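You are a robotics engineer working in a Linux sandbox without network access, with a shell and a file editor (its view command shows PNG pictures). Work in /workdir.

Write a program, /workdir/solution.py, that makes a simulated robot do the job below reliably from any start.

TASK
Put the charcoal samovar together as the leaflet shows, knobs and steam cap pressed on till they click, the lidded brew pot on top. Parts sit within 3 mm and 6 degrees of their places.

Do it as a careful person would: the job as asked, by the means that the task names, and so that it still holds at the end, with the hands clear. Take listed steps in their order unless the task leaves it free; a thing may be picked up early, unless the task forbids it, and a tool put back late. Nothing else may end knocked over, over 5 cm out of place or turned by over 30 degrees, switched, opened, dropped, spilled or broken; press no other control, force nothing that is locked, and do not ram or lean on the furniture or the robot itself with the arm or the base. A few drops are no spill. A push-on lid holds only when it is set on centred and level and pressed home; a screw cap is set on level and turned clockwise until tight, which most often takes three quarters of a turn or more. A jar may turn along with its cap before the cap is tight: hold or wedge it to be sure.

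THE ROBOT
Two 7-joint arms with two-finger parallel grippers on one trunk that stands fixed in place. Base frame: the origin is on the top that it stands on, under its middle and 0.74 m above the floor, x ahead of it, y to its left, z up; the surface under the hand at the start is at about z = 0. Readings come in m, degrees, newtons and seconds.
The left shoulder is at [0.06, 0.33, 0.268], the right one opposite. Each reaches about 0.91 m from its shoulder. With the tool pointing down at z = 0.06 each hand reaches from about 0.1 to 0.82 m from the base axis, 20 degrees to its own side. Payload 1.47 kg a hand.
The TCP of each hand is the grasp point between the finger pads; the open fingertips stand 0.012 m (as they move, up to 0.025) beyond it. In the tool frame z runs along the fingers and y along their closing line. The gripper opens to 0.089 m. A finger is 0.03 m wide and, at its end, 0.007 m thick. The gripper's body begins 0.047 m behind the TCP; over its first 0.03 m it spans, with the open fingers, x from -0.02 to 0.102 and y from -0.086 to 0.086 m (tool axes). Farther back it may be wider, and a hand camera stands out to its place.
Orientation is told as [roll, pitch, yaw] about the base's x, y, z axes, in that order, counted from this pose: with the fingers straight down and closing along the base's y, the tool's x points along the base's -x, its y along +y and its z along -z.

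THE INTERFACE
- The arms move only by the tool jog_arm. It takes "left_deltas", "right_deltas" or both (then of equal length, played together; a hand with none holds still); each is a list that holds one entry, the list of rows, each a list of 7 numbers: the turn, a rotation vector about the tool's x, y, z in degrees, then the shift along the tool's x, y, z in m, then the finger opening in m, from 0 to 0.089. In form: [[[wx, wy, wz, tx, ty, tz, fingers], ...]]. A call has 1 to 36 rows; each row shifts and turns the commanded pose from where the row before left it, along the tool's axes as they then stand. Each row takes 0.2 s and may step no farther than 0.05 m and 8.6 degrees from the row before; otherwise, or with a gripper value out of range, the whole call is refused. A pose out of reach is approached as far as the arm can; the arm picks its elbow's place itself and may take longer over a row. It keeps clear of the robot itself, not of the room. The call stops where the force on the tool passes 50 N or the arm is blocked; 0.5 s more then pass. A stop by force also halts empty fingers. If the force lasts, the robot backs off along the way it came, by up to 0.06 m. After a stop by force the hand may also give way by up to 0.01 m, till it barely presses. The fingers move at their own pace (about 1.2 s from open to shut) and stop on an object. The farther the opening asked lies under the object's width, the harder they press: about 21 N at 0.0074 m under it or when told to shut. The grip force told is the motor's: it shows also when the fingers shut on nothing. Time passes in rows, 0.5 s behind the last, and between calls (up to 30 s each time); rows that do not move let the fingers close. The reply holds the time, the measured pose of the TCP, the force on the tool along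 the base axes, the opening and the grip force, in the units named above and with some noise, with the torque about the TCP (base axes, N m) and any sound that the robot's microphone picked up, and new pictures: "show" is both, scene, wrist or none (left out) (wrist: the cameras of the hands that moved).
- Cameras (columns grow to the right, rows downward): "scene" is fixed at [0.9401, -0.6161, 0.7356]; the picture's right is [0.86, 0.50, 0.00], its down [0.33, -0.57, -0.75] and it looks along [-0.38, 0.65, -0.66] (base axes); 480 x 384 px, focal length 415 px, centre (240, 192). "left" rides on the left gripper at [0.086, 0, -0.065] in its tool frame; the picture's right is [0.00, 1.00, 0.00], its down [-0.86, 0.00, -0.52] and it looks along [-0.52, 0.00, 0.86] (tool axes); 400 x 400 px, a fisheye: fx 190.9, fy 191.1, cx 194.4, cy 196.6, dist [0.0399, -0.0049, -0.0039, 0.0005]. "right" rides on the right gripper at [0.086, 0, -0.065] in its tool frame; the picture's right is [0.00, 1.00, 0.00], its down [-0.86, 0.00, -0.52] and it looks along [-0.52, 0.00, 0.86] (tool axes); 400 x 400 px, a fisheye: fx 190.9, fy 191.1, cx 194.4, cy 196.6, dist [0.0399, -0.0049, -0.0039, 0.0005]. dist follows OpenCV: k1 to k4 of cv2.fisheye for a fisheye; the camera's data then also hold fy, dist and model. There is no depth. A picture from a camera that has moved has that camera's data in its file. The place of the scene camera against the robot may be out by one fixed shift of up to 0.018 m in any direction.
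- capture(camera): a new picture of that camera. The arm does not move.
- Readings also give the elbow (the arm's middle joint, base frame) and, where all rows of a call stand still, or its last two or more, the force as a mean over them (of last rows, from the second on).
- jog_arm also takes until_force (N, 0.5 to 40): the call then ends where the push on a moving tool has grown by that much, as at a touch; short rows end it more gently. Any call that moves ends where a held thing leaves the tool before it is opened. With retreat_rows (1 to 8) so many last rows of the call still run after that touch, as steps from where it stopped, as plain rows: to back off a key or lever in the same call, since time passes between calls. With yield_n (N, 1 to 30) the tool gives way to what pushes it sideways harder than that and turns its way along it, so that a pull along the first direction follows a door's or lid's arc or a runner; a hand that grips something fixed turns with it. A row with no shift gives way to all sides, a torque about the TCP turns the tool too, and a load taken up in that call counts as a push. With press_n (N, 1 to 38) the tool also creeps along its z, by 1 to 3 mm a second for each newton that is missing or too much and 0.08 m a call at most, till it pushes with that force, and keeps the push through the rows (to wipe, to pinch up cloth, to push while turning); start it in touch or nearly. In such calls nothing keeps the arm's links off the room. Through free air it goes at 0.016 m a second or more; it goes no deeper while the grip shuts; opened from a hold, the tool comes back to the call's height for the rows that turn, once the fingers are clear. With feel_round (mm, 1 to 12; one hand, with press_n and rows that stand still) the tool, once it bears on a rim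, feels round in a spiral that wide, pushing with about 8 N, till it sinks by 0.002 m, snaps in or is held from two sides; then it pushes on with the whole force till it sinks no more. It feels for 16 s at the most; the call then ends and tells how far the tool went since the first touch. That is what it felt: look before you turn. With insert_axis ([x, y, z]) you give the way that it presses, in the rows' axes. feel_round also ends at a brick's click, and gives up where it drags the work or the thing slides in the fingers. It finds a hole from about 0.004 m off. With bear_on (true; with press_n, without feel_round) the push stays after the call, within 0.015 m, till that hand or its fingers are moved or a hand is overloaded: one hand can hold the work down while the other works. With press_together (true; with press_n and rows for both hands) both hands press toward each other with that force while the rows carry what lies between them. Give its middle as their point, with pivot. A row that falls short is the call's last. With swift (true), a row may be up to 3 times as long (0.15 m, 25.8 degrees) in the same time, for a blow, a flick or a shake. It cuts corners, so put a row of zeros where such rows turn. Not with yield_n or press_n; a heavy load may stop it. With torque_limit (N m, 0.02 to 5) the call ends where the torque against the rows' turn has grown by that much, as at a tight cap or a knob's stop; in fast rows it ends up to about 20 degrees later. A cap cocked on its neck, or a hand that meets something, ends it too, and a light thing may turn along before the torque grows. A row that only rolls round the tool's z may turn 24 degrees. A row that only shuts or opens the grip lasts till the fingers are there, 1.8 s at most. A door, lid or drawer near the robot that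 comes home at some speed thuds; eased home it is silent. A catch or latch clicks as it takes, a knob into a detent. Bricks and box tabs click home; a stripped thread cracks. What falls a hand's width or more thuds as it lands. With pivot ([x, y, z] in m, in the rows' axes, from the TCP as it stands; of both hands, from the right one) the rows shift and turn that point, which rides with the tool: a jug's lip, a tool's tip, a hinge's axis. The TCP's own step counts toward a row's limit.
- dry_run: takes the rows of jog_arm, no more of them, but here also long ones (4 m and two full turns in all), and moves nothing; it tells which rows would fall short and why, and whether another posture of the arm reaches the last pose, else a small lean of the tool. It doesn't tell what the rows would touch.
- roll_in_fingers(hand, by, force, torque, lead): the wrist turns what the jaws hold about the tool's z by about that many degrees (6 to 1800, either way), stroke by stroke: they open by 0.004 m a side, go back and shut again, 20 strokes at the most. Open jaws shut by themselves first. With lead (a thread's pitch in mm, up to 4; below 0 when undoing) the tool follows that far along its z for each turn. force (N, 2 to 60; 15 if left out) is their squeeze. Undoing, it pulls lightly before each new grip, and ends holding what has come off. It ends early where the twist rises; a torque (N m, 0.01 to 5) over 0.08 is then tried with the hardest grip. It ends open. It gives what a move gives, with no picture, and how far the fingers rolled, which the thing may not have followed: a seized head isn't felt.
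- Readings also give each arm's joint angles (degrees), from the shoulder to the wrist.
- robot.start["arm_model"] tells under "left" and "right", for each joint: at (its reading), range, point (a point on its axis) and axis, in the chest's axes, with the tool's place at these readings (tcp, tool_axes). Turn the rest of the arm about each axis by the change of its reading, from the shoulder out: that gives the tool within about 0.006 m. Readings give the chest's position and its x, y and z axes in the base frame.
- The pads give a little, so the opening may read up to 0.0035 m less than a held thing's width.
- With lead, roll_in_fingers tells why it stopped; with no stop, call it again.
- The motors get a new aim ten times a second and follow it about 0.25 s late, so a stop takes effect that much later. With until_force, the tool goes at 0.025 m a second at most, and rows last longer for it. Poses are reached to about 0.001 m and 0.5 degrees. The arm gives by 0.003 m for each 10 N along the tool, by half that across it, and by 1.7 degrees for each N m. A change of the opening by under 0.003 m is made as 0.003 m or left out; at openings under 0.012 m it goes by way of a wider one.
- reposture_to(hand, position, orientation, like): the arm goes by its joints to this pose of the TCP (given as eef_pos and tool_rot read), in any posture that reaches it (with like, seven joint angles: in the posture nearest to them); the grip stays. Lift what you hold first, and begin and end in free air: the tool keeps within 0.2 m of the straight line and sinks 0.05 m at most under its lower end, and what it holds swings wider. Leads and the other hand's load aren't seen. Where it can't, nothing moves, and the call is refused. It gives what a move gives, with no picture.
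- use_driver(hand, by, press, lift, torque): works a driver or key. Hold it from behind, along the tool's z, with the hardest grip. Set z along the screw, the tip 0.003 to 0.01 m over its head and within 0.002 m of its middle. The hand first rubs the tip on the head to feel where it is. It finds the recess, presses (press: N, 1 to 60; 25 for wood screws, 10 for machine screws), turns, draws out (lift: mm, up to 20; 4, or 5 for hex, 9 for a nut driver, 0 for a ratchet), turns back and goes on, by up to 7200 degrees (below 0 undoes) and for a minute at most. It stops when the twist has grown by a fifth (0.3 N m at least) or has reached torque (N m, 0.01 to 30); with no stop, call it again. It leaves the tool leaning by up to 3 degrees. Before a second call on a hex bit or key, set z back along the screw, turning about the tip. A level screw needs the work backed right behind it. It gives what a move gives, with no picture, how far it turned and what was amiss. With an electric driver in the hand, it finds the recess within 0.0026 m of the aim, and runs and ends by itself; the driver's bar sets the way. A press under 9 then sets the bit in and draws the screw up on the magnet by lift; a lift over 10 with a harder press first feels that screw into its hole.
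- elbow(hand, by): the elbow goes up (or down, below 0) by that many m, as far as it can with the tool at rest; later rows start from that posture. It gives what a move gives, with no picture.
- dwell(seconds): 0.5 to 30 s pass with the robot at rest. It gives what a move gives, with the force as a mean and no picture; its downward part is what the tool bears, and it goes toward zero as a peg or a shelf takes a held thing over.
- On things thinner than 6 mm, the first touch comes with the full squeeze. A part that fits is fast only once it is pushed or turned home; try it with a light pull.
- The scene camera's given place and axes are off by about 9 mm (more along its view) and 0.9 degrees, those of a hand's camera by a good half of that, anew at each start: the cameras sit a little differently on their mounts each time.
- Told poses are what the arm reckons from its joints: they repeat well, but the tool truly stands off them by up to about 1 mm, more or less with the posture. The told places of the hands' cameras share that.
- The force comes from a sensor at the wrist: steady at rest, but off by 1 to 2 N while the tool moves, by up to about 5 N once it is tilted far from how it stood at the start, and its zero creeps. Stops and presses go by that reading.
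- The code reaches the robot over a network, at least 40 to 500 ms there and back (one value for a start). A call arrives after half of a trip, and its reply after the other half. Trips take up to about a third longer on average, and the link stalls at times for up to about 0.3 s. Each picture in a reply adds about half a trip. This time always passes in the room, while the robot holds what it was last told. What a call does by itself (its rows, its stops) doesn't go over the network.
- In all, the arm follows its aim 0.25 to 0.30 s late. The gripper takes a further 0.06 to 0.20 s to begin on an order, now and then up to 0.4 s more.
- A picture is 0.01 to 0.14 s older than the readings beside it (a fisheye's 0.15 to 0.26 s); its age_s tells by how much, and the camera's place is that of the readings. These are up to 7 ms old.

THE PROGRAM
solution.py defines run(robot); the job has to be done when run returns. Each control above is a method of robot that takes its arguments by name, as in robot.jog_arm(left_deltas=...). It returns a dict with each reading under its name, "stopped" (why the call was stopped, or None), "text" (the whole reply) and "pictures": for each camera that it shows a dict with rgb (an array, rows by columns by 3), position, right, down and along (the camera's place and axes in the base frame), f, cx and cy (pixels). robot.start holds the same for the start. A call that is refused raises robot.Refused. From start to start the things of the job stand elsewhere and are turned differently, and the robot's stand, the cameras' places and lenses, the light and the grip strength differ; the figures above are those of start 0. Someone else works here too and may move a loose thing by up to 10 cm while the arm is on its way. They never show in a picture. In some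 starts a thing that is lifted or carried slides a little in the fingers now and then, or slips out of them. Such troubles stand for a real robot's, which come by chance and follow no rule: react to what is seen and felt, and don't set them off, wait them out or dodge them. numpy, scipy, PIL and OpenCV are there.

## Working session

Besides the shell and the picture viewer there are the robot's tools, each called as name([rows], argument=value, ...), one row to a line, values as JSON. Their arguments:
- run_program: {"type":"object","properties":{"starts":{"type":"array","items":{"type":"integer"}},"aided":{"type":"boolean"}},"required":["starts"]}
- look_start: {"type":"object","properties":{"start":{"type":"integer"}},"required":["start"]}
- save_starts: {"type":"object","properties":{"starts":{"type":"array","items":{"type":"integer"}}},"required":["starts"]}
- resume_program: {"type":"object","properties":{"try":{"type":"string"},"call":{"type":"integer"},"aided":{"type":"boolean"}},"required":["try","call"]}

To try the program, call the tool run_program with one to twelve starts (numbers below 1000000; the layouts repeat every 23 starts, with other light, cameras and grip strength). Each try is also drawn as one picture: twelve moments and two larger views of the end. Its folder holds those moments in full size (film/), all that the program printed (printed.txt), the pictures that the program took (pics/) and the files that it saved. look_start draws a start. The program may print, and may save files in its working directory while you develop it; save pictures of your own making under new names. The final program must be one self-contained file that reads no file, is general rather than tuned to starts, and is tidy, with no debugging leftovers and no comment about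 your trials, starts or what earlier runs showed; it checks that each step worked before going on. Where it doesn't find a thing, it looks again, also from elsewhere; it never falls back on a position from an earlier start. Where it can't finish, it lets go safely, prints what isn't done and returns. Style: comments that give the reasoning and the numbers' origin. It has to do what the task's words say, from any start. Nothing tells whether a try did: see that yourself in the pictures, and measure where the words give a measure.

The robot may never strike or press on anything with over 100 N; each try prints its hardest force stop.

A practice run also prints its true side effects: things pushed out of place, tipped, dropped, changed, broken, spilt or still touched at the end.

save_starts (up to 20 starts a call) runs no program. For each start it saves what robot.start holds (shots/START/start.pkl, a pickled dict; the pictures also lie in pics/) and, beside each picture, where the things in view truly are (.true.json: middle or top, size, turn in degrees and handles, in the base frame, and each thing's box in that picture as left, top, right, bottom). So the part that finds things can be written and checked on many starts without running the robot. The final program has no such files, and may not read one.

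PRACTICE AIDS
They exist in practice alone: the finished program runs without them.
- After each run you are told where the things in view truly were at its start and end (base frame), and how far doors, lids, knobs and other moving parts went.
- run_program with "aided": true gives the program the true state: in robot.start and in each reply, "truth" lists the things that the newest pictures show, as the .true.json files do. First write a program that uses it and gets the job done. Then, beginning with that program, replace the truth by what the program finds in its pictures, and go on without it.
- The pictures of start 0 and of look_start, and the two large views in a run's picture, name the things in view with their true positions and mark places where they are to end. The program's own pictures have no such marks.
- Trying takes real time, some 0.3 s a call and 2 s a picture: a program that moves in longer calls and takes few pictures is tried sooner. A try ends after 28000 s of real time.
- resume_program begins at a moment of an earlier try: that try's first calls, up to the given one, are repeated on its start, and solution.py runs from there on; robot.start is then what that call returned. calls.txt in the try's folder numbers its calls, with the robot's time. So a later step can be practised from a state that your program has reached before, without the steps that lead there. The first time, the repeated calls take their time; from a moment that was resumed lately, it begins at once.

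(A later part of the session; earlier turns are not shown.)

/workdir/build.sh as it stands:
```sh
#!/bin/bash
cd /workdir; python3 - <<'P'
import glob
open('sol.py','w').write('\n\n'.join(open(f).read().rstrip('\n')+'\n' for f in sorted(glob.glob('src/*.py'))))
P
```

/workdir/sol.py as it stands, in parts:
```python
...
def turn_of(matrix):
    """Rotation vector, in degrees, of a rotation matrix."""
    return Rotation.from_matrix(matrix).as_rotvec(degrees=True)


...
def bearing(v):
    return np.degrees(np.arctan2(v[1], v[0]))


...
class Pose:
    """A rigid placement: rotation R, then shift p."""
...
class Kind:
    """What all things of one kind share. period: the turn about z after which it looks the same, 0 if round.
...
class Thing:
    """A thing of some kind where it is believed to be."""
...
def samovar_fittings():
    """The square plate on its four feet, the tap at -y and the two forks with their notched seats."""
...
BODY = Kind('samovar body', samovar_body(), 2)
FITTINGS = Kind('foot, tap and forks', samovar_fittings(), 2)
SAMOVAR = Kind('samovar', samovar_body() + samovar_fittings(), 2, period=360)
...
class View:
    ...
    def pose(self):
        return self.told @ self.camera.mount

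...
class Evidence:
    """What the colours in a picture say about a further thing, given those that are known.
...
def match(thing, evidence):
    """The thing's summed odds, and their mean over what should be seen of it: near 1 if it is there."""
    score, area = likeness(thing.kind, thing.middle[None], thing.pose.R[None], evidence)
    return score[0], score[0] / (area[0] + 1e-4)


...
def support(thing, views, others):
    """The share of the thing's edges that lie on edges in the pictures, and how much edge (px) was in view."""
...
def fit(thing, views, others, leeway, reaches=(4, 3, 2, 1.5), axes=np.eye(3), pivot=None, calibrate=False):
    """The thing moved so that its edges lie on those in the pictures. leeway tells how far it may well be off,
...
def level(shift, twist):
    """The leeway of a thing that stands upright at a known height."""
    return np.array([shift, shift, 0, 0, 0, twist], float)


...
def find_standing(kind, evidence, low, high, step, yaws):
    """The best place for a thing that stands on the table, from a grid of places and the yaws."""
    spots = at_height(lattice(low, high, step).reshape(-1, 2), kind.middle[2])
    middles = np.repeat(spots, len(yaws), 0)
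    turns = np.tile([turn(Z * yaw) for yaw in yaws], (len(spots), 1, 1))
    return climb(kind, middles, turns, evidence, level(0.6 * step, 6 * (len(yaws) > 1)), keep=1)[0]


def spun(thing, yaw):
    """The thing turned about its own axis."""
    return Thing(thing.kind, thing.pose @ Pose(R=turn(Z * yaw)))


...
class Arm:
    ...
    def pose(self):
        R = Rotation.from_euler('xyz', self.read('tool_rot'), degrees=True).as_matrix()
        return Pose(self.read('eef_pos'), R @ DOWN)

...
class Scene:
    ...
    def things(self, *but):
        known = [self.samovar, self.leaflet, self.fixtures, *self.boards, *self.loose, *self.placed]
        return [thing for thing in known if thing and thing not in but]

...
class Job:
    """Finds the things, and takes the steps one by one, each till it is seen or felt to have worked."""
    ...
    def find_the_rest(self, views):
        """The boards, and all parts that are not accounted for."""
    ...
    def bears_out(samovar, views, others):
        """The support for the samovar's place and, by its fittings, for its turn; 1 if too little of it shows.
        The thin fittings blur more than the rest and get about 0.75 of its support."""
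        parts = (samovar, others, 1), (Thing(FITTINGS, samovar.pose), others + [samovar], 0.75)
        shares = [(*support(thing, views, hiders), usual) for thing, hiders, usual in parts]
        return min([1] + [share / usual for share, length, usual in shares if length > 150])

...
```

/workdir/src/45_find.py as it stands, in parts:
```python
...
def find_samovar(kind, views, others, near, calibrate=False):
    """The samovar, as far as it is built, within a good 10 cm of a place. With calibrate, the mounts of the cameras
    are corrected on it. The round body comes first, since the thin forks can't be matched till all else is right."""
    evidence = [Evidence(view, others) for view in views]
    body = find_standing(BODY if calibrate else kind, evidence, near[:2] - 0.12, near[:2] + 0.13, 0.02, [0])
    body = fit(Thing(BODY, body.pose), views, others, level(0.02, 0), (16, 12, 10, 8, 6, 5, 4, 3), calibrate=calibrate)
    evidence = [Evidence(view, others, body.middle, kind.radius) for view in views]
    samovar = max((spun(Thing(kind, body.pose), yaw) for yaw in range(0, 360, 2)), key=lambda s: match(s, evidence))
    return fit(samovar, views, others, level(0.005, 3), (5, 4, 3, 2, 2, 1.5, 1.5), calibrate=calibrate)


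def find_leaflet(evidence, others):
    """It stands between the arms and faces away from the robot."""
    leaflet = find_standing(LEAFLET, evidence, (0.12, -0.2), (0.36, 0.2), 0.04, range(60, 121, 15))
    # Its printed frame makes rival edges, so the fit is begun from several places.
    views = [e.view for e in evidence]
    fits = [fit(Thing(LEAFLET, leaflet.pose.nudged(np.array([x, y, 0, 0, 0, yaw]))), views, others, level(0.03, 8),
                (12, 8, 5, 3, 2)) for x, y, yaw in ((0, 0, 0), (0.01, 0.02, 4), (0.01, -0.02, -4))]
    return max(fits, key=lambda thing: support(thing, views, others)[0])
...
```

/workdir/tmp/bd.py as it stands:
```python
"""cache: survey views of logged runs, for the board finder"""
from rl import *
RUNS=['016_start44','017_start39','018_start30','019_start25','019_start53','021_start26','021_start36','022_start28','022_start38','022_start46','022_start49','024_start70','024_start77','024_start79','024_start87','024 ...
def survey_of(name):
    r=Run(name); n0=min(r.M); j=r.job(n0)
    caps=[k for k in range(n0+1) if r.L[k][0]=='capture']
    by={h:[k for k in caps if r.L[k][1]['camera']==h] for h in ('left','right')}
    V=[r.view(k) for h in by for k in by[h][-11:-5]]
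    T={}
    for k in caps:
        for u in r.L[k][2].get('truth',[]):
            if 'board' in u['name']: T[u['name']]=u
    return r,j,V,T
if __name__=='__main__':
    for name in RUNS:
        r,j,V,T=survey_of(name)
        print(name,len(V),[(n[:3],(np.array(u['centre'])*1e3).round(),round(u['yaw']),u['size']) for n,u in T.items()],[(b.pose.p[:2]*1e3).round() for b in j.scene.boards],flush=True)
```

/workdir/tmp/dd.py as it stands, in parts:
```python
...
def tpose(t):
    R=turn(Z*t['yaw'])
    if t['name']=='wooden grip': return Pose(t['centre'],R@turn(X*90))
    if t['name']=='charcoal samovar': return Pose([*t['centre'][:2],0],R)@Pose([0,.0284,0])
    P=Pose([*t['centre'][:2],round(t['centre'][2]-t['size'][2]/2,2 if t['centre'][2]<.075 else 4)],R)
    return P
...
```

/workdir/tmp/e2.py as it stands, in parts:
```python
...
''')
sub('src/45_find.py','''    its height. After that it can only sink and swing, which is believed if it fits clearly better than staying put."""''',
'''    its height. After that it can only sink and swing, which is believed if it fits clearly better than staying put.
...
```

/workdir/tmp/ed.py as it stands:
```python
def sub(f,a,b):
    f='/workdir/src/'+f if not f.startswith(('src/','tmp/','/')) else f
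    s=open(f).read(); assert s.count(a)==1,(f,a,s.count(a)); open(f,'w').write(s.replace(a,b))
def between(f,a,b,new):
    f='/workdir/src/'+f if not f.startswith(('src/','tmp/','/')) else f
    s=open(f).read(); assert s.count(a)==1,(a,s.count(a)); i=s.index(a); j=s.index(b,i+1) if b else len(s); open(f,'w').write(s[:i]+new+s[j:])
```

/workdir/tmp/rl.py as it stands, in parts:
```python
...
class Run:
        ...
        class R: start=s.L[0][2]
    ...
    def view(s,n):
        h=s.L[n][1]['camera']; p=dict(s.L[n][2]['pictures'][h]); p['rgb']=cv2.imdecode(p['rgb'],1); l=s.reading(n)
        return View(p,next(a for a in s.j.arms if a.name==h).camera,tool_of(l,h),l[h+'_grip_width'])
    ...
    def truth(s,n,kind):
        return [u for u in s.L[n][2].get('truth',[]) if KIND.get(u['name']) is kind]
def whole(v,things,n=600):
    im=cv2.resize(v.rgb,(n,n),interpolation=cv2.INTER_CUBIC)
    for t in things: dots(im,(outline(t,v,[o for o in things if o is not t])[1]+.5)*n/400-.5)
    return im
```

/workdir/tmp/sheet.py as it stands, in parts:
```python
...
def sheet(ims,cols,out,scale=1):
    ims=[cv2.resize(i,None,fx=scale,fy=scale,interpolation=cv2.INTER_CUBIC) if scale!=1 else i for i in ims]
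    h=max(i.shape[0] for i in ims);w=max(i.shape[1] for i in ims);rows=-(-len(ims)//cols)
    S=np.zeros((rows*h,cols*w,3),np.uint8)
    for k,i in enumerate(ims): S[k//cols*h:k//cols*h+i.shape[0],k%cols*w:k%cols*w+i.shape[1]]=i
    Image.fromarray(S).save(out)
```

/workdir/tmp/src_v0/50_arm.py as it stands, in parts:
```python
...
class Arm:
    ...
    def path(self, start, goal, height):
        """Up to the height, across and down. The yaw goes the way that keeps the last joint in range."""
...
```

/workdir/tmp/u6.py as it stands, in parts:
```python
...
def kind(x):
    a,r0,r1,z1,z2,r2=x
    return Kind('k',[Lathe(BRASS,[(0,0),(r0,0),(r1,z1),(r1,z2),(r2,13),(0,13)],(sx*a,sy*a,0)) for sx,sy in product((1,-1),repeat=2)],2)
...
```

```bash
cd /workdir; grep -v "track" runs/024_start87/printed.txt | awk '/\[ 668/{f=1} f' | grep -v REVIEW | cut -c1-170 | head -90; sed -n 1,19p runs/024_start87/printed.txt | cut -c1-150
```

```text
[ 668  1513s] -- step 2 tap key
[ 681  1541s] examine tap key [ 576.  -375.9   36.7] merit 0.00 d[ -32.  -101.9   14.7] tilt 9.4/71 yaw-63.6
[ 681  1541s] SOUGHT tap key [ 607.  -273.2   22. ]
[ 693  1568s] examine tap key [ 606.8 -273.5   22. ] merit 0.54 d[-1.2  0.5 -0. ] tilt 71.7/71 yaw-4.2
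[ 693  1568s] plan tap key ASIDE tilt 0 right cost 3.5 lean 22 50 w 5.8 open 26 18 gcost 0.89
[ 704  1596s]   rest share 0.61 moved [-0.2 -0.4 -0.1] [-0.1 -0.  -0.1] d[-0.2  0.9 -1. ] tilt 71.7/71 yaw-0.2
[ 705  1598s]   taken w 5.9 grip 21.6 hover d[-0.2  1.1 -1. ] tilt 71.7/71 yaw-0.0
[ 709  1612s]   load share 0.52 moved [-0.2  1.  -1.8] [-0.3  3.   0.4] d[-1.1  0.9  1.5] tilt 3.2/0 yaw0.6
Trying again: the tap key slipped out of the fingers.
[ 711  1614s] -- step 2 tap key
[ 724  1644s] examine tap key [ 513.4 -371.4   18.9] merit 0.54 d[-0.6  0.6  1.9] tilt 105.7/103 yaw-1.4
[ 724  1644s] plan tap key ASIDE tilt 0 right cost 6.3 lean 46 60 w 31.8 open 52 44 gcost 1.44
[ 732  1668s]   rest share 0.31 moved [-1.1 -0.   1.1] [ 0.   0.5 -0. ] d[0.5 2.3 0.9] tilt 105.1/103 yaw-1.7
[ 733  1670s]   taken w 32.5 grip 22.5 hover d[-0.6  1.2  0.9] tilt 105.7/103 yaw-1.8
[ 739  1684s]   load share 0.30 moved [ 1.2 -0.2 -0. ] [0.1 8.6 0.1] d[-0.5  1.   0.6] tilt 8.2/2 yaw11.6
[ 741  1690s]     touch 3 short by [-0.1 -0.   8.4] F [-0.2  0.2  1.2]
[ 743  1693s]   put aside [ 560.3 -305.8   37.1] tilt 0
[ 743  1693s] -- step 2 tap key
[ 756  1721s] examine tap key [ 571.2 -268.9   21.9] merit 0.31 d[-0.8 -1.9  3.9] tilt 72.9/100 yaw-36.7
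[ 756  1721s] SOUGHT tap key [ 570.5 -266.4   17.2]
[ 768  1750s] examine tap key [ 571.  -266.1   19.2] merit 0.53 d[-1.   0.9  1.2] tilt 103.2/100 yaw1.5
[ 768  1750s] plan tap key ASIDE tilt 100 right cost 2.6 lean 9 10 w 18.000000000000004 open 38 30 gcost 1.74
[ 779  1772s]   rest share 0.40 moved [-0.2 -0.1  0.1] [ 0.  -0.2  0. ] d[-0.5  0.9  1.1] tilt 103.5/100 yaw3.1
[ 780  1774s]   taken w 18.0 grip 22.7 hover d[-0.8  1.1  1.2] tilt 103.2/100 yaw2.5
[ 784  1789s]   load share 0.51 moved [-0.4  0.5  1.4] [-0.  -0.8 -0. ] d[-0.8  0.8 -0.5] tilt 100.9/96 yaw2.4
[ 786  1794s]     touch 3 short by [0.6 0.8 7.2] F [-0.3 -0.1  0.7]
[ 788  1798s]   put aside [ 546.1 -350.    18.3] tilt 100
[ 788  1798s] -- step 2 tap key
[ 801  1825s] examine tap key [ 546.  -350.6   17.8] merit 0.56 d[-1.   0.4 -0.2] tilt 99.5/99 yaw0.6
[ 801  1825s] plan tap key ASIDE tilt 0 right cost 7.3 lean 50 50 w 18.000000000000004 open 38 30 gcost 1.74
[ 812  1853s]   rest share 0.48 moved [-1.4  0.3  1.7] [-0.2  0.1  0.2] d[ 1.4  3.1 -0.3] tilt 99.3/99 yaw0.0
[ 813  1855s]   taken w 18.0 grip 23.2 hover d[ 0.2  1.3 -0.2] tilt 99.5/99 yaw-0.1
Trying again: the tap key slipped out of the fingers.
[ 852  1917s] REFOUND [561.   23.6  -0. ] [[0.68, 3589.18], [0.57, 498.25]] d[-1.1  0.1 -0. ] yaw-0.4
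[ 852  1917s] -- step 2 tap key
[ 863  1957s] examine tap key [ 592.8 -349.9   17.7] merit 0.58 d[-0.2  1.1 -0.3] tilt 100.4/100 yaw0.1
[ 863  1957s] plan tap key ASIDE tilt 0 right cost 6.3 lean 50 50 w 18.000000000000004 open 38 30 gcost 1.50
[ 871  1980s]   rest share 0.49 moved [-0.8  0.2  0.8] [-0.1  0.5  0.2] d[ 1.4  4.8 -0.3] tilt 99.7/100 yaw-0.5
[ 872  1982s]   taken w 18.0 grip 22.5 hover d[ 1.2  3.7 -0.3] tilt 100.4/100 yaw-0.3
[ 876  1996s]   load share 0.47 moved [ 0.8 -0.3  0.1] [-0.1 -2.9 -0.2] d[-1.   1.6 -2.2] tilt 2.9/2 yaw1.8
[ 878  2001s]     touch 3 short by [ 0.6  0.1 11.1] F [-0.3 -0.3  1.9]
[ 880  2004s]   put aside [ 531.1 -320.7   39.7] tilt 0
[ 880  2004s] -- step 2 tap key
[ 893  2030s] examine tap key [ 523.1 -305.3   18.2] merit 0.56 d[-0.9  0.7  0.2] tilt 101.7/100 yaw-0.3
[ 893  2030s] plan tap key ASIDE tilt 100 right cost 1.8 lean 8 10 w 18.000000000000004 open 38 30 gcost 1.21
[ 901  2054s]   rest share 0.26 moved [-1.8 -0.2 -0.2] [ 0.  -0.2  0. ] d[ 2.7 -3.3  0.3] tilt 101.5/100 yaw-0.2
[ 902  2056s]   taken w 18.0 grip 23.2 hover d[ 1.8 -1.8  0.2] tilt 101.7/100 yaw-0.2
[ 906  2071s]   load share 0.33 moved [-0.7  0.2  8. ] [-0.1  1.6 -0. ] d[ 0.3  4.3 -7.1] tilt 98.3/98 yaw0.6
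[ 908  2077s]     touch 3 short by [ 0.3 -0.2  0.6] F [-0.3  0.4  1.3]
[ 910  2080s]   put aside [ 575.7 -351.    10.4] tilt 100
Giving up: the tap key could not be put in its place. Not in place: tap key, flue, ring lid, steam cap, lid knob, lid knob, crown, brew pot, pot lid
[ 913  2087s] END {'reposture_to': array([225. , 672.4, 741.4]), 'capture': array([229. , 156.1,   0. ]), 'jog_arm': array([ 456. , 1354.6, 1345.4])} pictures 229 cpu 267
[  23    28s] calibrated left [ 6.2  1.2 -2. ] [ 0.3 -0.2 -0.3] [[0.64, 5886.42], [0.59, 1012.31]] d[ 1.2 -1.2 -0. ] yaw0.6
[  46    67s] calibrated right [  2.5   3.1 -18.9] [-0.5  0.4  0.1] [[0.59, 5709.65], [0.49, 985.44]] d[45.2 33.1 -0. ] yaw-179.6
[  46    67s]    samovar [561.   23.6  75. ] tilt 0 yaw 125
[  46    67s]    leaflet [234.6 -99.9 132.5] tilt 0 yaw 87
[  46    67s]    holders and rails [ 539.4 -264.7   19.5] tilt 0 yaw 90
[  46    67s]    board [ 539.4 -264.7    5. ] tilt 0 yaw 90
[  46    67s]    board [500.  314.3   5. ] tilt 0 yaw 97
[  46    67s]    ring lid [396.2 254.1  26.1] tilt 1 yaw -35
[  46    67s]    flue [ 534.  -239.5   70.3] tilt 0 yaw 6
[  46    67s]    brew pot [606.9 383.8  36.4] tilt 1 yaw 127
[  46    67s]    crown [393.1 413.   26.5] tilt 1 yaw -19
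[  46    67s]    pot lid [490.  391.7  22.9] tilt 1 yaw 9
[  46    67s]    tap key [ 469.3 -261.7   35.9] tilt 2 yaw 66
[  46    67s]    wooden grip [ 660.1 -297.4   17.8] tilt 89 yaw 11
[  46    67s]    wooden grip [ 573.9 -373.7   18. ] tilt 91 yaw 166
[  46    67s]    lid knob [ 473.  -150.5   19.1] tilt 1 yaw -18
[  46    67s]    lid knob [ 725.  -433.3    9. ] tilt 85 yaw -158
[  46    67s]    steam cap [ 597.6 -260.4   18. ] tilt 1 yaw -4
[  46    67s] -- step 0 wooden grip
```

```bash
cd /workdir; for d in runs/01[6-9]* runs/02[1-4]*; do echo "== $d: lifts $(grep -c '  taken' $d/printed.txt) slips $(grep -c slipped $d/printed.txt)"; grep "plan tap key\|slipped" $d/printed.txt | cut -c1-130 | head -5; done; cat src/20_hand.py
```

```text
== runs/016_start44: lifts 18 slips 0
[ 169   311s] plan tap key seat right cost 0.5 lean 0 0 w 31.8 open 52 44 gcost 0.50
== runs/017_start39: lifts 19 slips 2
[ 144   252s] plan tap key seat right cost 0.5 lean 0 0 w 31.8 open 52 44 gcost 0.50
[ 181   325s] plan tap key seat right cost 0.5 lean 0 0 w 31.8 open 52 44 gcost 0.50
Trying again: the ring lid slipped out of the fingers.
Trying again: the lid knob slipped out of the fingers.
== runs/018_start30: lifts 4 slips 0
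== runs/019_start25: lifts 12 slips 0
[ 146   311s] plan tap key ASIDE tilt 0 right cost 5.7 lean 28 40 w 5.8 open 26 18 gcost 0.25
[ 177   396s] plan tap key seat left cost 0.5 lean 0 0 w 31.8 open 52 44 gcost 0.50
== runs/019_start53: lifts 13 slips 0
[ 200   420s] plan tap key ASIDE tilt 100 right cost 1.7 lean 8 0 w 18.000000000000004 open 38 30 gcost 1.11
[ 231   493s] plan tap key seat right cost 3.0 lean 50 50 w 31.8 open 52 44 gcost 1.44
[ 264   570s] plan tap key seat right cost 0.5 lean 0 0 w 31.8 open 52 44 gcost 0.50
== runs/021_start26: lifts 26 slips 0
[ 173   384s] plan tap key seat right cost 0.6 lean 10 10 w 31.8 open 52 44 gcost 0.50
== runs/021_start36: lifts 19 slips 2
Trying again: the wooden grip slipped out of the fingers.
[ 275   612s] plan tap key seat right cost 0.5 lean 0 0 w 31.8 open 52 44 gcost 0.50
Trying again: the crown slipped out of the fingers.
== runs/022_start28: lifts 14 slips 0
[ 179   415s] plan tap key seat right cost 0.5 lean 0 0 w 31.8 open 52 44 gcost 0.50
== runs/022_start38: lifts 12 slips 0
[ 170   373s] plan tap key seat right cost 0.5 lean 0 0 w 31.8 open 52 44 gcost 0.50
== runs/022_start46: lifts 14 slips 0
[ 177   367s] plan tap key seat right cost 0.5 lean 0 0 w 31.8 open 52 44 gcost 0.50
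== runs/022_start49: lifts 14 slips 0
[ 199   396s] plan tap key seat right cost 0.6 lean 10 10 w 31.8 open 52 44 gcost 0.50
== runs/023_start46: lifts 0 slips 0
== runs/024_start70: lifts 14 slips 0
[ 136   261s] plan tap key seat right cost 0.5 lean 0 0 w 31.8 open 52 44 gcost 0.50
== runs/024_start77: lifts 11 slips 0
[ 144   342s] plan tap key seat right cost 0.6 lean 0 0 w 31.8 open 52 44 gcost 0.50
== runs/024_start79: lifts 1 slips 0
== runs/024_start87: lifts 21 slips 6
[ 183   362s] plan tap key seat right cost 0.8 lean 10 10 w 31.8 open 52 44 gcost 0.50
Trying again: the tap key slipped out of the fingers.
[ 280   575s] plan tap key ASIDE tilt 100 right cost 5.1 lean 2 15 w 18.000000000000004 open 38 30 gcost 1.21
[ 310   649s] plan tap key ASIDE tilt 100 right cost 6.0 lean 16 20 w 18.000000000000004 open 38 30 gcost 1.21
[ 340   727s] plan tap key ASIDE tilt 0 right cost 12.2 lean 50 50 w 18.000000000000004 open 38 30 gcost 1.50
== runs/024_start88: lifts 16 slips 1
[ 144   307s] plan tap key seat left cost 0.5 lean 0 0 w 31.8 open 52 44 gcost 0.50
Trying again: the lid knob slipped out of the fingers.
# ---------------------------------------------------------------- the hand

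WIDE = 0.089
LENS = Pose([0.086, 0, -0.065], turn(Y * -31.2) @ turn(Z * 90))  # the hand camera in the tool frame, as told


def tip_of(width):
    """How far the fingertips stand beyond the TCP; measured by touching the table at these openings."""
    return np.interp(width / MM, [0, 20, 30, 50, 70, 89], [24.2, 25, 24.8, 22.9, 18.8, 12.3]) * MM


def bar(start, end, half_thickness, half_depth, across):
    """A box (centre, axes, half sizes) that runs from start to end and is half_depth deep along across."""
    start, end = np.array(start, float), np.array(end, float)
    along = unit(end - start)
    return ((start + end) / 2, np.column_stack([along, across, np.cross(along, across)]),
            (np.linalg.norm(end - start) / 2, half_depth, half_thickness))


class Hand:
    """The gripper, its camera and the wrist as boxes in the tool frame.
    The sizes (mm) were read off pictures that one hand took of the other. A load adds the box round it."""

    def __init__(self, width, load=None):
        gap, tip, swung = width / MM / 2, tip_of(width) / MM, (width / MM - 20) / 69
        knuckle = (55 + 24 * swung, -43 - 25 * swung)
        boxes = [bar((0, s * (gap + 3.7), tip), (0, s * (gap + 3.7), tip - 42), 3.7, 15.3, X) for s in (-1, 1)]
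        for s in (-1, 1):
            root = (0, s * (gap + 10), tip - 44)
            boxes += [bar((0, s * (gap + 10), tip - 8), (0, s * (gap + 10), tip - 48), 5, 9, X),
                      bar(root, (0, s * (knuckle[0] + 4), knuckle[1] - 2), 9, 8, X),
                      bar((0, s * knuckle[0], knuckle[1] + 6), (0, s * 45, -88), 9, 7, X),
                      bar(root, (0, s * 19, -70), 8, 14, X)]
        boxes += [bar((2, 0, -46), (2, 0, -90), 52, 27, X), bar((0, 0, -90), (0, 0, -155), 49, 36, X),
                  bar((-45, 0, -79), (-45, 0, -121), 17, 14, X), bar((85, 0, -67), (101, 0, -95), 16, 16, Y),
                  bar((34, 0, -123), (88, 0, -87), 7, 8, Y), bar((0, 8, -155), (0, 8, -180), 47, 39, X),
                  bar((0, 0, -180), (0, 0, -290), 42, 42, X)]
        if load:
            low, high = load.kind.low, load.kind.high
            boxes.append((load.pose((low + high) / 2) / MM, load.pose.R, (high - low) / 2 / MM))
        self.centres, self.axes, self.halves = (np.array(column, float) for column in zip(*boxes))
        self.centres *= MM
        self.halves *= MM
        self.stacked = self.axes.transpose(1, 0, 2).reshape(3, -1)
        self.offsets = np.einsum('bi,bij->bj', self.centres, self.axes)
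        arms = np.array(list(product((-1, 1), repeat=3))) * self.halves[:, None]
        self.corners = (self.centres[:, None] + np.einsum('bij,bkj->bki', self.axes, arms)).reshape(-1, 3)
        self.low, self.high = self.corners.min(0), self.corners.max(0)

    def distance(self, points):
        """From each point to the nearest box."""
        local = self.stacked.T @ points.T - self.offsets.reshape(-1, 1)
        outside = np.maximum(np.abs(local) - self.halves.reshape(-1, 1), 0) ** 2
        return np.sqrt((outside[::3] + outside[1::3] + outside[2::3]).min(0))

    def cast(self, eye, rays, grow=0.0007):
        """Distance along each ray to the hand; the camera's own housing is left out for an eye at the lens."""
        start = (eye @ self.stacked).reshape(-1, 3) - self.offsets
        slow = 1 / ((rays @ self.stacked).reshape(-1, *self.halves.shape) + 1e-15)
        middle, half = -start * slow, (self.halves + grow) * np.abs(slow)
        enter, leave = (middle - half).max(2), (middle + half).min(2)
        return np.where((enter < leave) & (enter > 0.025), enter, np.inf).min(1)


hand_at = cache(Hand)
```

```bash
cd /workdir; grep -h "calibrated" runs/01[6-9]*/printed.txt runs/02[1-4]*/printed.txt | cut -c14-150; cat > tmp/y1.py <<'E'
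from bd import *
import sol
np.set_printoptions(precision=2,suppress=True)
r,j,V,T=survey_of('024_start87'); n0=min(r.M)
caps=[k for k in range(n0+1) if r.L[k][0]=='capture' and r.L[k][1]['camera']=='right']
arm=j.arms[1]; final=arm.camera.mount; arm.camera.mount=Pose()
wide=[r.view(k) for k in caps[-11:-5]]; near=[r.view(k) for k in caps[-5:]]
body=find_standing(BODY,[Evidence(v,[]) for v in wide],(.3,-.3),(.8,.3),.02,[0]); print(body.pose.p)
ev=[Evidence(v,[]) for v in near]; p=body.pose.p
body=find_standing(BODY,ev,p[:2]-.12,p[:2]+.13,.02,[0]); body=fit(Thing(BODY,body.pose),near,[],level(.02,0),(16,12,10,8,6,5,4,3),calibrate=True)
print(body.pose.p,arm.camera.mount.p*1e3,turn_of(arm.camera.mount.R))
ev=[Evidence(v,[],body.middle,SAMOVAR.radius) for v in near]
m=np.array([match(spun(Thing(SAMOVAR,body.pose),y),ev)[0] for y in range(0,360,2)]); print((m-m.min())[::2]*1e3, m.argmax()*2)
arm.camera.mount=final; s=j.scene.samovar
for y in (0,180):
    t=spun(s,y); print(y,support(Thing(FITTINGS,t.pose),near,[t]),match(t,[Evidence(v,[],t.middle,SAMOVAR.radius) for v in near]))
sheet([whole(v,[s],480) for v in near],3,'tmp/a.png')
E
./py tmp/y1.py
```

```text
 calibrated left [ 2.4 -0.  -1.2] [-0.2  0.6 -0. ] [[0.68, 5168.14], [0.61, 871.66]] d[-1.4  0.2  0. ] yaw0.6
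 calibrated right [ 0.1  3.2 -1.3] [0.1 0.1 0.4] [[0.63, 5915.83], [0.6, 1088.54]] d[-0.  -0.2  0. ] yaw0.5
 calibrated left [1.8 1.  0.8] [ 0.3  0.1 -0.2] [[0.69, 5833.34], [0.64, 1068.56]] d[-0.5  0.8  0. ] yaw0.1
 calibrated right [-1.2  0.2 -2.5] [-0.2  0.2  0.3] [[0.61, 5823.85], [0.5, 1033.64]] d[ 0.5 -0.6 -0. ] yaw-0.1
 calibrated left [ 1.   0.8 10.7] [-0.7  0.4 -0.1] [[0.71, 5896.62], [0.71, 1083.7]] d[-0.9  0.2  0. ] yaw0.4
 calibrated right [ 4.2 -3.2 -4.8] [ 0.4 -0.5  0. ] [[0.74, 5678.68], [0.73, 999.2]] d[0.6 0.2 0. ] yaw0.2
 calibrated left [-3.3  3.3  2.2] [-0.2  0.6 -0. ] [[0.73, 5751.71], [0.71, 1006.7]] d[-0.6 -0.  -0. ] yaw-0.5
 calibrated right [ 1.5 -1.4  5.4] [ 0.5 -0.2  0.1] [[0.65, 5777.19], [0.61, 1075.76]] d[-0.2  1.9  0. ] yaw-0.3
 calibrated left [ 3.5  0.8 -4.6] [-0.4  0.2  0.5] [[0.67, 5707.02], [0.65, 1039.72]] d[ 0.2  0.4 -0. ] yaw0.3
 calibrated right [-3.3 -4.7  1.8] [-0.3 -0.5  1. ] [[0.71, 5934.87], [0.7, 1078.46]] d[-1.3 -0.3  0. ] yaw0.1
 calibrated left [ 1.2 -0.  -4.3] [-0.2 -0.3  0.5] [[0.66, 5627.51], [0.65, 1018.96]] d[-0.5  0.4 -0. ] yaw-0.3
 calibrated right [-1.6 -2.2  7.8] [ 0.3  0.2 -0.2] [[0.67, 5963.3], [0.6, 1070.35]] d[ 0.9 -0.4  0. ] yaw-0.6
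 calibrated left [-1.8  2.2 -3.9] [-0.3 -0.8  0.4] [[0.61, 5843.73], [0.6, 1023.06]] d[0.1 0.4 0. ] yaw-0.1
 calibrated right [ 1.1 -2.7 -0.8] [-0.1 -0.4  0.3] [[0.72, 5887.26], [0.66, 1015.11]] d[-0.3 -1.2 -0. ] yaw0.3
 calibrated left [-1.2 -1.1  0.9] [-0.5  0.   0.1] [[0.66, 5894.67], [0.63, 1034.79]] d[ 0.7 -0.7 -0. ] yaw-0.4
 calibrated right [-0.3 -4.  -7.3] [-0.2  0.4  0.1] [[0.69, 5474.73], [0.67, 954.24]] d[ 0.2  0.2 -0. ] yaw-0.6
 calibrated left [-4.2  2.7 -1.7] [-0.7 -0.  -0.1] [[0.7, 5958.15], [0.68, 1028.24]] d[-0.8 -1.  -0. ] yaw0.2
 calibrated right [ 0.8 -2.1 -0.6] [-0.3 -0.2 -0.1] [[0.6, 5803.07], [0.55, 1014.41]] d[-0.3  1.1  0. ] yaw0.2
 calibrated left [-1.8  2.3 -4.2] [-0.4  0.6 -0.1] [[0.59, 5924.04], [0.53, 1006.48]] d[ 49.3 -30.7  -0. ] yaw-179.7
 calibrated right [1.2 3.  0.8] [-0.4  0.3 -0.1] [[0.67, 5805.5], [0.63, 1022.43]] d[0.7 0.4 0. ] yaw0.0
 calibrated left [ 4.  -0.5  3.9] [-0.1  0.  -0.1] [[0.58, 5859.54], [0.51, 1001.28]] d[-34.6 -44.8  -0. ] yaw179.6
 calibrated right [-5.8  3.2 -2.7] [-0.3  0.   0.1] [[0.63, 5862.38], [0.53, 1038.05]] d[1.6 0.6 0. ] yaw-0.4
 calibrated left [ 1.4 -0.7 11.1] [-0.2  0.8  0.2] [[0.69, 6013.95], [0.68, 1130.64]] d[0.8 0.8 0. ] yaw0.5
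 calibrated right [-1.4 -1.4 -7.2] [-0.1  0.4 -0.9] [[0.68, 5715.16], [0.58, 954.91]] d[-0.8 -0.  -0. ] yaw0.3
 calibrated left [ 2.8 -3.  -0.8] [-0.3 -0.2 -0.2] [[0.67, 5733.58], [0.58, 969.07]] d[ 0.8 -0.3  0. ] yaw-0.4
 calibrated right [-1.3  0.2 -2.8] [ 0.1 -0.1  0.5] [[0.73, 5834.3], [0.68, 1050.04]] d[-0.4  0.2 -0. ] yaw-0.6
 calibrated left [ 1.1 -1.6  2.1] [-0.4  0.1 -0.1] [[0.64, 5865.99], [0.62, 1049.35]] d[ 1.7 -0.5  0. ] yaw0.2
 calibrated right [-3.7  3.7  4.9] [-0.7  0.3 -0.5] [[0.68, 5775.51], [0.66, 1024.18]] d[-0.5 -2.1 -0. ] yaw-0.3
 calibrated left [ 6.2  1.2 -2. ] [ 0.3 -0.2 -0.3] [[0.64, 5886.42], [0.59, 1012.31]] d[ 1.2 -1.2 -0. ] yaw0.6
 calibrated right [  2.5   3.1 -18.9] [-0.5  0.4  0.1] [[0.59, 5709.65], [0.49, 985.44]] d[45.2 33.1 -0. ] yaw-179.6
 calibrated left [2.5 1.  2.4] [-0.4 -0.1 -0.1] [[0.72, 5847.78], [0.68, 1023.27]] d[ 0.8 -0.1  0. ] yaw-0.4
 calibrated right [-1.9  2.5 -2.2] [0.1 0.4 0.4] [[0.72, 5805.48], [0.66, 1044.85]] d[-0.3 -0.1 -0. ] yaw-0.5
[0.56 0.01 0.  ]
[ 0.56  0.02 -0.  ] [  2.59   2.8  -18.67] [-0.62  0.32  0.07]
[ 97.37 128.06  68.79 125.12 158.1   79.87 103.74 140.07 178.51 267.76 327.28 303.95 228.25 217.43 179.81 144.85  99.41 110.86  53.93  33.41  79.71  77.26
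 128.88  88.27 151.88  99.25 178.41 193.5  134.55 167.71 178.64 312.79 284.01 194.5  169.14 165.96 176.33 141.77 132.73  39.63  55.24  15.09  40.   115.57
 146.23 194.61 146.74 170.14 127.18 198.37 227.85 208.63 209.41 245.72 286.36 280.29 198.68 176.59 226.72 168.99 110.4  149.5   16.66 108.33 104.59 118.91
 177.99 137.2  179.11 187.19 178.37 190.18 170.58 174.45 137.3  218.77 292.69 255.92 215.61 175.7  200.5  243.95 128.72 105.49 156.62  64.81 118.86 142.26
 148.63  82.55] 126
0 (np.float64(0.494438094843311), np.float64(985.4410920384805)) (np.float64(1.2430032712065058), np.float64(0.8429692538420771))
180 (np.float64(0.5878186198017462), np.float64(970.0892164396903)) (np.float64(1.2143592943782877), np.float64(0.8386108433999728))
```

```bash
cd /workdir; cat > tmp/y2.py <<'E'
from bd import *
np.set_printoptions(precision=2,suppress=True)
TAP=Kind('tap',samovar_fittings()[1:5],2)
for name in RUNS:
    r,j,V,T=survey_of(name); n0=min(r.M)
    for h in ('left','right'):
        caps=[k for k in range(n0+1) if r.L[k][0]=='capture' and r.L[k][1]['camera']==h]; near=[r.view(k) for k in caps[-5:]]
        s=Thing(SAMOVAR,tpose(r.truth(caps[-1],SAMOVAR)[0])); s=fit(s,near,[],level(.003,2)); ev=[Evidence(v,[],s.middle,SAMOVAR.radius) for v in near]
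        o=[]
        for y in (0,90,180,270):
            t=spun(s,y); o.append((support(Thing(TAP,t.pose),near,[t]),support(Thing(FITTINGS,t.pose),near,[t])[0],match(t,ev)[0]))
        print(name,h,'tap',np.array([a[0][0] for a in o]),'len %.0f'%o[0][0][1],'fit',np.array([a[1] for a in o]),'colour',np.array([a[2]-o[0][2] for a in o])*100,flush=True)
E
./py tmp/y2.py
```

```text
016_start44 left tap [0.57 0.21 0.04 0.1 ] len 150 fit [0.61 0.32 0.55 0.27] colour [  0.   -17.55 -13.42 -20.02]
016_start44 right tap [0.6  0.13 0.06 0.07] len 181 fit [0.6  0.37 0.53 0.36] colour [  0.   -12.35  -5.23 -12.61]
017_start39 left tap [0.67 0.13 0.05 0.11] len 145 fit [0.64 0.34 0.54 0.35] colour [  0.   -23.33  -1.4  -20.98]
017_start39 right tap [0.47 0.06 0.04 0.03] len 116 fit [0.5  0.26 0.44 0.26] colour [  0.   -24.04  -7.44 -22.37]
018_start30 left tap [0.76 0.12 0.04 0.18] len 122 fit [0.71 0.37 0.59 0.38] colour [  0.   -18.61  -8.52 -15.04]
018_start30 right tap [0.71 0.21 0.08 0.2 ] len 115 fit [0.72 0.42 0.61 0.42] colour [  0.   -13.32 -12.64  -9.18]
019_start25 left tap [0.58 0.1  0.09 0.17] len 126 fit [0.71 0.42 0.62 0.41] colour [  0.   -21.76 -18.3  -26.11]
019_start25 right tap [0.48 0.1  0.05 0.11] len 151 fit [0.61 0.33 0.54 0.33] colour [  0.   -24.92 -19.17  -9.5 ]
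019_start53 left tap [0.68 0.09 0.04 0.11] len 117 fit [0.65 0.34 0.55 0.35] colour [  0.   -16.08  -4.71  -4.53]
019_start53 right tap [0.69 0.15 0.05 0.09] len 133 fit [0.7  0.36 0.61 0.35] colour [  0.   -12.72  -2.88 -11.49]
021_start26 left tap [0.61 0.15 0.06 0.13] len 165 fit [0.65 0.35 0.56 0.35] colour [  0.   -20.43  -9.47  -9.55]
021_start26 right tap [0.6  0.12 0.06 0.12] len 174 fit [0.6  0.31 0.54 0.3 ] colour [  0.   -20.2   -7.81 -12.52]
021_start36 left tap [0.52 0.13 0.08 0.12] len 198 fit [0.6  0.25 0.52 0.25] colour [  0.   -10.22  -4.27 -17.27]
021_start36 right tap [0.68 0.18 0.08 0.15] len 173 fit [0.65 0.31 0.57 0.32] colour [  0.   -15.27  -3.04 -12.66]
022_start28 left tap [0.5  0.13 0.03 0.21] len 162 fit [0.63 0.34 0.56 0.36] colour [  0.   -14.66 -10.57 -11.73]
022_start28 right tap [0.65 0.08 0.05 0.12] len 154 fit [0.66 0.32 0.58 0.34] colour [  0.   -18.89 -13.83 -11.92]
022_start38 left tap [0.66 0.28 0.01 0.15] len 173 fit [0.68 0.34 0.58 0.32] colour [  0.   -10.68 -10.41 -19.64]
022_start38 right tap [0.56 0.12 0.04 0.13] len 175 fit [0.55 0.27 0.48 0.27] colour [  0.   -19.15  -5.35 -19.63]
022_start46 left tap [0.63 0.16 0.04 0.13] len 116 fit [0.64 0.32 0.53 0.32] colour [ 0.    0.75  5.76 -4.21]
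022_start46 right tap [0.69 0.18 0.03 0.13] len 124 fit [0.63 0.33 0.51 0.32] colour [  0.   -13.17  -3.33 -12.39]
022_start49 left tap [0.54 0.14 0.02 0.1 ] len 183 fit [0.62 0.29 0.52 0.29] colour [  0.    -7.29  -0.41 -12.11]
022_start49 right tap [0.53 0.09 0.07 0.08] len 175 fit [0.53 0.3  0.47 0.28] colour [  0.   -18.12  -4.27 -19.11]
024_start70 left tap [0.68 0.13 0.06 0.09] len 166 fit [0.68 0.35 0.6  0.35] colour [  0.   -16.67 -10.78 -13.32]
024_start70 right tap [0.42 0.15 0.05 0.16] len 119 fit [0.58 0.32 0.5  0.31] colour [  0.   -15.59 -14.68 -18.7 ]
024_start77 left tap [0.52 0.11 0.03 0.12] len 126 fit [0.58 0.29 0.49 0.31] colour [  0.   -10.33  -7.91  -7.86]
024_start77 right tap [0.63 0.21 0.09 0.12] len 164 fit [0.68 0.37 0.61 0.35] colour [  0.   -15.41  -7.81 -11.43]
024_start79 left tap [0.57 0.18 0.06 0.14] len 170 fit [0.62 0.34 0.55 0.34] colour [  0.   -21.75  -8.85  -7.84]
024_start79 right tap [0.6  0.14 0.09 0.11] len 174 fit [0.67 0.33 0.59 0.33] colour [  0.   -24.67 -10.97 -24.82]
024_start87 left tap [0.71 0.11 0.02 0.29] len 158 fit [0.6  0.3  0.49 0.33] colour [ 0.   -5.4  -6.1  -6.66]
024_start87 right tap [0.56 0.13 0.01 0.21] len 145 fit [0.59 0.32 0.5  0.34] colour [ 0.   -4.28  2.95 -2.08]
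024_start88 left tap [0.74 0.13 0.02 0.13] len 179 fit [0.68 0.38 0.58 0.36] colour [  0.   -14.77  -5.   -22.42]
024_start88 right tap [0.71 0.1  0.04 0.1 ] len 143 fit [0.66 0.36 0.57 0.36] colour [  0.   -20.44  -9.48 -19.12]
```

```bash
cd /workdir; cat > tmp/e1.py <<'E'
import sys; sys.path.insert(0,'tmp')
from ed import *
sub('45_find.py','''    samovar = max((spun(Thing(kind, body.pose), yaw) for yaw in range(0, 360, 2)), key=lambda s: match(s, evidence))
    return fit(samovar, views, others, level(0.005, 3), (5, 4, 3, 2, 2, 1.5, 1.5), calibrate=calibrate)
''','''    samovar = max((spun(Thing(kind, body.pose), yaw) for yaw in range(0, 360, 2)), key=lambda s: match(s, evidence))

    def borne_out(option):
        share, length = support(Thing(FITTINGS, option.pose), views, others + [option])
        return (share - 0.3) * length

    # Colour finds the square foot. Which of its sides have the forks and the tap, only their edges tell for sure.
    samovar = max((fit(spun(samovar, yaw), views, others, level(0.002, 3), (5, 3, 2)) for yaw in range(0, 360, 90)),
                  key=borne_out)
    return fit(samovar, views, others, level(0.005, 3), (5, 4, 3, 2, 2, 1.5, 1.5), calibrate=calibrate)
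''')
E
python3 tmp/e1.py && ./build.sh; cat > tmp/y3.py <<'E'
from bd import *
import time
np.set_printoptions(precision=1,suppress=True)
for name in sys.argv[1:] or RUNS:
    r,j,V,T=survey_of(name); n0=min(r.M)
    for arm in j.arms:
        h=arm.name; arm.camera.mount=Pose(); t0=time.process_time()
        caps=[k for k in range(n0+1) if r.L[k][0]=='capture' and r.L[k][1]['camera']==h]; near=[r.view(k) for k in caps[-5:]]; wide=[r.view(k) for k in caps[-11:-5]]
        tp=tpose(r.truth(caps[-1],SAMOVAR)[0])
        s=find_samovar(SAMOVAR,near,[],tp.p+(.005,-.007,0),calibrate=True)
        s=fit(s,near+wide,[],level(.003,2),(4,3,2,2,1.5,1.5),calibrate=True)
        print(name,h,(s.pose.p-tp.p)*1e3,'yaw %.1f'%bearing((tp.R.T@s.pose.R)[:,0]),'%.2f'%Job.bears_out(s,near,[]),'%.0fs'%(time.process_time()-t0),flush=True)
    if len(sys.argv)>1 or 1:
        sc=j.scene; old=[b.pose.p for b in sc.boards]; sc.samovar=s; sc.loose=[]; j.find_the_rest([r.view(k) for h in ('left','right') for k in [k for k in range(n0+1) if r.L[k][0]=='capture' and r.L[k][1]['camera']==h][-11:-5]])
        print('    boards',[min(np.linalg.norm(b.pose.p[:2]-u['centre'][:2]) for u in T.values())*1e3//1 for b in sc.boards],'fixtures %.2f'%support(sc.fixtures,V,sc.things(sc.fixtures))[0],'parts',[(p.kind.name[-4:],round(min([np.linalg.norm(p.middle-u['centre']) for k in range(n0) if r.L[k][0]=='capture' for u in r.truth(k,p.kind)]+[9])*1e3)) for p in sc.loose],flush=True)
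E
(./py tmp/y3.py 024_start87 022_start46 022_start49 024_start79 024_start77 016_start44 017_start39 018_start30 > tmp/y3a.txt 2>&1 &); ./py tmp/y3.py 019_start25 019_start53 021_start26 021_start36 022_start28 022_start38 024_start70 024_start88; sleep 5; cat tmp/y3a.txt
```

```text
019_start25 left [-0.8  0.   0. ] yaw -0.5 0.73 10s
019_start25 right [-0.3  2.   0. ] yaw -0.3 0.65 9s
    boards [np.float64(1.0), np.float64(0.0)] fixtures 0.56 parts [(' lid', 1), ('flue', 1), (' pot', 2), ('rown', 0), (' lid', 1), (' key', 2), ('grip', 2), ('grip', 2), ('knob', 3), ('knob', 3), (' cap', 1)]
019_start53 left [0.3 0.5 0. ] yaw 0.3 0.67 10s
019_start53 right [-1.3 -0.3  0. ] yaw 0.1 0.71 9s
    boards [np.float64(1.0), np.float64(0.0)] fixtures 0.66 parts [(' lid', 0), ('flue', 2), (' pot', 1), ('rown', 1), (' lid', 1), (' key', 3), ('grip', 2), ('grip', 2), ('knob', 3), ('knob', 2), (' cap', 2)]
021_start26 left [-0.7  0.5  0. ] yaw -0.3 0.66 9s
021_start26 right [ 0.6 -0.2  0. ] yaw -0.6 0.67 9s
    boards [np.float64(0.0), np.float64(1.0)] fixtures 0.64 parts [(' lid', 0), ('flue', 1), (' pot', 1), ('rown', 1), (' lid', 1), (' key', 1), ('grip', 1), ('grip', 1), ('knob', 2), ('knob', 2), (' cap', 3)]
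021_start36 left [ 0.2  0.4 -0. ] yaw -0.1 0.61 9s
021_start36 right [-0.4 -1.2 -0. ] yaw 0.3 0.72 9s
    boards [np.float64(0.0), np.float64(0.0)] fixtures 0.65 parts [(' lid', 2), ('flue', 2), (' pot', 2), ('rown', 3), (' lid', 2), (' key', 1), ('grip', 2), ('grip', 2), ('knob', 3), ('knob', 2), (' cap', 1)]
022_start28 left [ 0.8 -0.8  0. ] yaw -0.4 0.66 9s
022_start28 right [ 0.4  0.1 -0. ] yaw -0.6 0.69 9s
    boards [np.float64(0.0), np.float64(1.0)] fixtures 0.59 parts [(' lid', 2), ('flue', 1), (' pot', 3), ('rown', 2), (' lid', 3), (' key', 1), ('grip', 1), ('grip', 0), ('knob', 2), ('knob', 0), (' cap', 2)]
022_start38 left [-0.9 -1.   0. ] yaw 0.2 0.70 9s
022_start38 right [-0.4  1.1  0. ] yaw 0.2 0.60 9s
    boards [np.float64(0.0), np.float64(2.0)] fixtures 0.55 parts [(' lid', 1), ('flue', 2), (' pot', 2), ('rown', 2), (' lid', 2), (' key', 1), ('grip', 2), ('grip', 2), ('knob', 3), ('knob', 2), (' cap', 2)]
024_start70 left [ 0.9  1.  -0. ] yaw 0.5 0.69 9s
024_start70 right [-0.7  0.1  0. ] yaw 0.3 0.68 9s
    boards [np.float64(0.0), np.float64(1.0)] fixtures 0.62 parts [(' lid', 1), ('flue', 1), (' pot', 2), ('rown', 1), (' lid', 1), (' key', 1), ('grip', 1), ('grip', 1), ('knob', 2), ('knob', 3), (' cap', 2)]
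024_start88 left [ 0.7  0.1 -0. ] yaw -0.4 0.72 9s
024_start88 right [-0.4  0.2  0. ] yaw -0.5 0.72 9s
    boards [np.float64(0.0), np.float64(0.0)] fixtures 0.65 parts [(' lid', 1), ('flue', 1), (' pot', 2), ('rown', 2), (' lid', 2), (' key', 1), ('grip', 1), ('grip', 1), ('knob', 2), ('knob', 1), (' cap', 1)]
024_start87 left [ 1.1 -0.9  0. ] yaw 0.6 0.64 11s
024_start87 right [-1.2  0.3 -0. ] yaw 0.4 0.66 9s
    boards [np.float64(0.0), np.float64(0.0)] fixtures 0.63 parts [(' lid', 2), ('flue', 1), (' pot', 1), ('rown', 2), (' lid', 2), (' key', 1), ('grip', 2), ('grip', 1), ('knob', 2), ('knob', 0), (' cap', 1)]
022_start46 left [1.6 0.1 0. ] yaw 0.2 0.66 9s
022_start46 right [ 0.7  0.4 -0. ] yaw 0.0 0.67 10s
    boards [np.float64(0.0), np.float64(0.0)] fixtures 0.59 parts [(' lid', 1), ('flue', 1), (' pot', 1), ('rown', 1), (' lid', 1), (' key', 1), ('grip', 1), ('grip', 1), ('knob', 1), ('knob', 1), (' cap', 1)]
022_start49 left [-1.1  1.   0. ] yaw -0.4 0.64 9s
022_start49 right [1.5 0.7 0. ] yaw -0.4 0.63 9s
    boards [np.float64(1.0), np.float64(1.0)] fixtures 0.56 parts [(' lid', 1), ('flue', 1), (' pot', 1), ('rown', 2), (' lid', 2), (' key', 2), ('grip', 2), ('grip', 1), ('knob', 3), ('knob', 3), (' cap', 1)]
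024_start79 left [ 1.7 -0.4  0. ] yaw 0.2 0.64 9s
024_start79 right [-0.4 -2.1  0. ] yaw -0.3 0.68 10s
    boards [np.float64(2.0), np.float64(1.0)] fixtures 0.65 parts [(' lid', 2), ('flue', 3), (' pot', 3), ('rown', 1), (' lid', 2), (' key', 3), ('grip', 3), ('grip', 3), ('knob', 3), ('knob', 2), (' cap', 3)]
024_start77 left [ 0.8 -0.6  0. ] yaw -0.4 0.67 9s
024_start77 right [-0.4 -0.1  0. ] yaw -0.6 0.73 9s
    boards [np.float64(1.0), np.float64(0.0)] fixtures 0.64 parts [(' lid', 2), ('flue', 1), (' pot', 1), ('rown', 1), (' lid', 1), (' key', 1), ('grip', 1), ('grip', 1), ('knob', 1), ('knob', 2), (' cap', 1)]
016_start44 left [-1.4 -0.1 -0. ] yaw 0.6 0.68 9s
016_start44 right [ 0.  -0.5  0. ] yaw 0.5 0.63 9s
    boards [np.float64(1.0), np.float64(1.0)] fixtures 0.53 parts [(' lid', 1), ('flue', 1), (' pot', 3), ('rown', 1), (' lid', 1), (' key', 1), ('grip', 3), ('grip', 1), ('knob', 3), ('knob', 1), (' cap', 1)]
017_start39 left [-0.5  0.8  0. ] yaw 0.1 0.69 9s
017_start39 right [ 0.5 -0.7  0. ] yaw -0.1 0.61 9s
    boards [np.float64(1.0), np.float64(0.0)] fixtures 0.54 parts [(' lid', 1), ('flue', 4), (' pot', 1), ('rown', 2), (' lid', 2), (' key', 2), ('grip', 2), ('grip', 4), ('knob', 3), ('knob', 2), (' cap', 2)]
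018_start30 left [-0.8  0.3  0. ] yaw 0.4 0.71 9s
018_start30 right [0.6 0.3 0. ] yaw 0.2 0.74 9s
    boards [np.float64(0.0), np.float64(1.0)] fixtures 0.69 parts [(' lid', 1), ('flue', 1), (' pot', 2), ('rown', 2), (' lid', 2), (' key', 1), ('grip', 1), ('grip', 1), ('knob', 1), ('knob', 1), (' cap', 1)]
```

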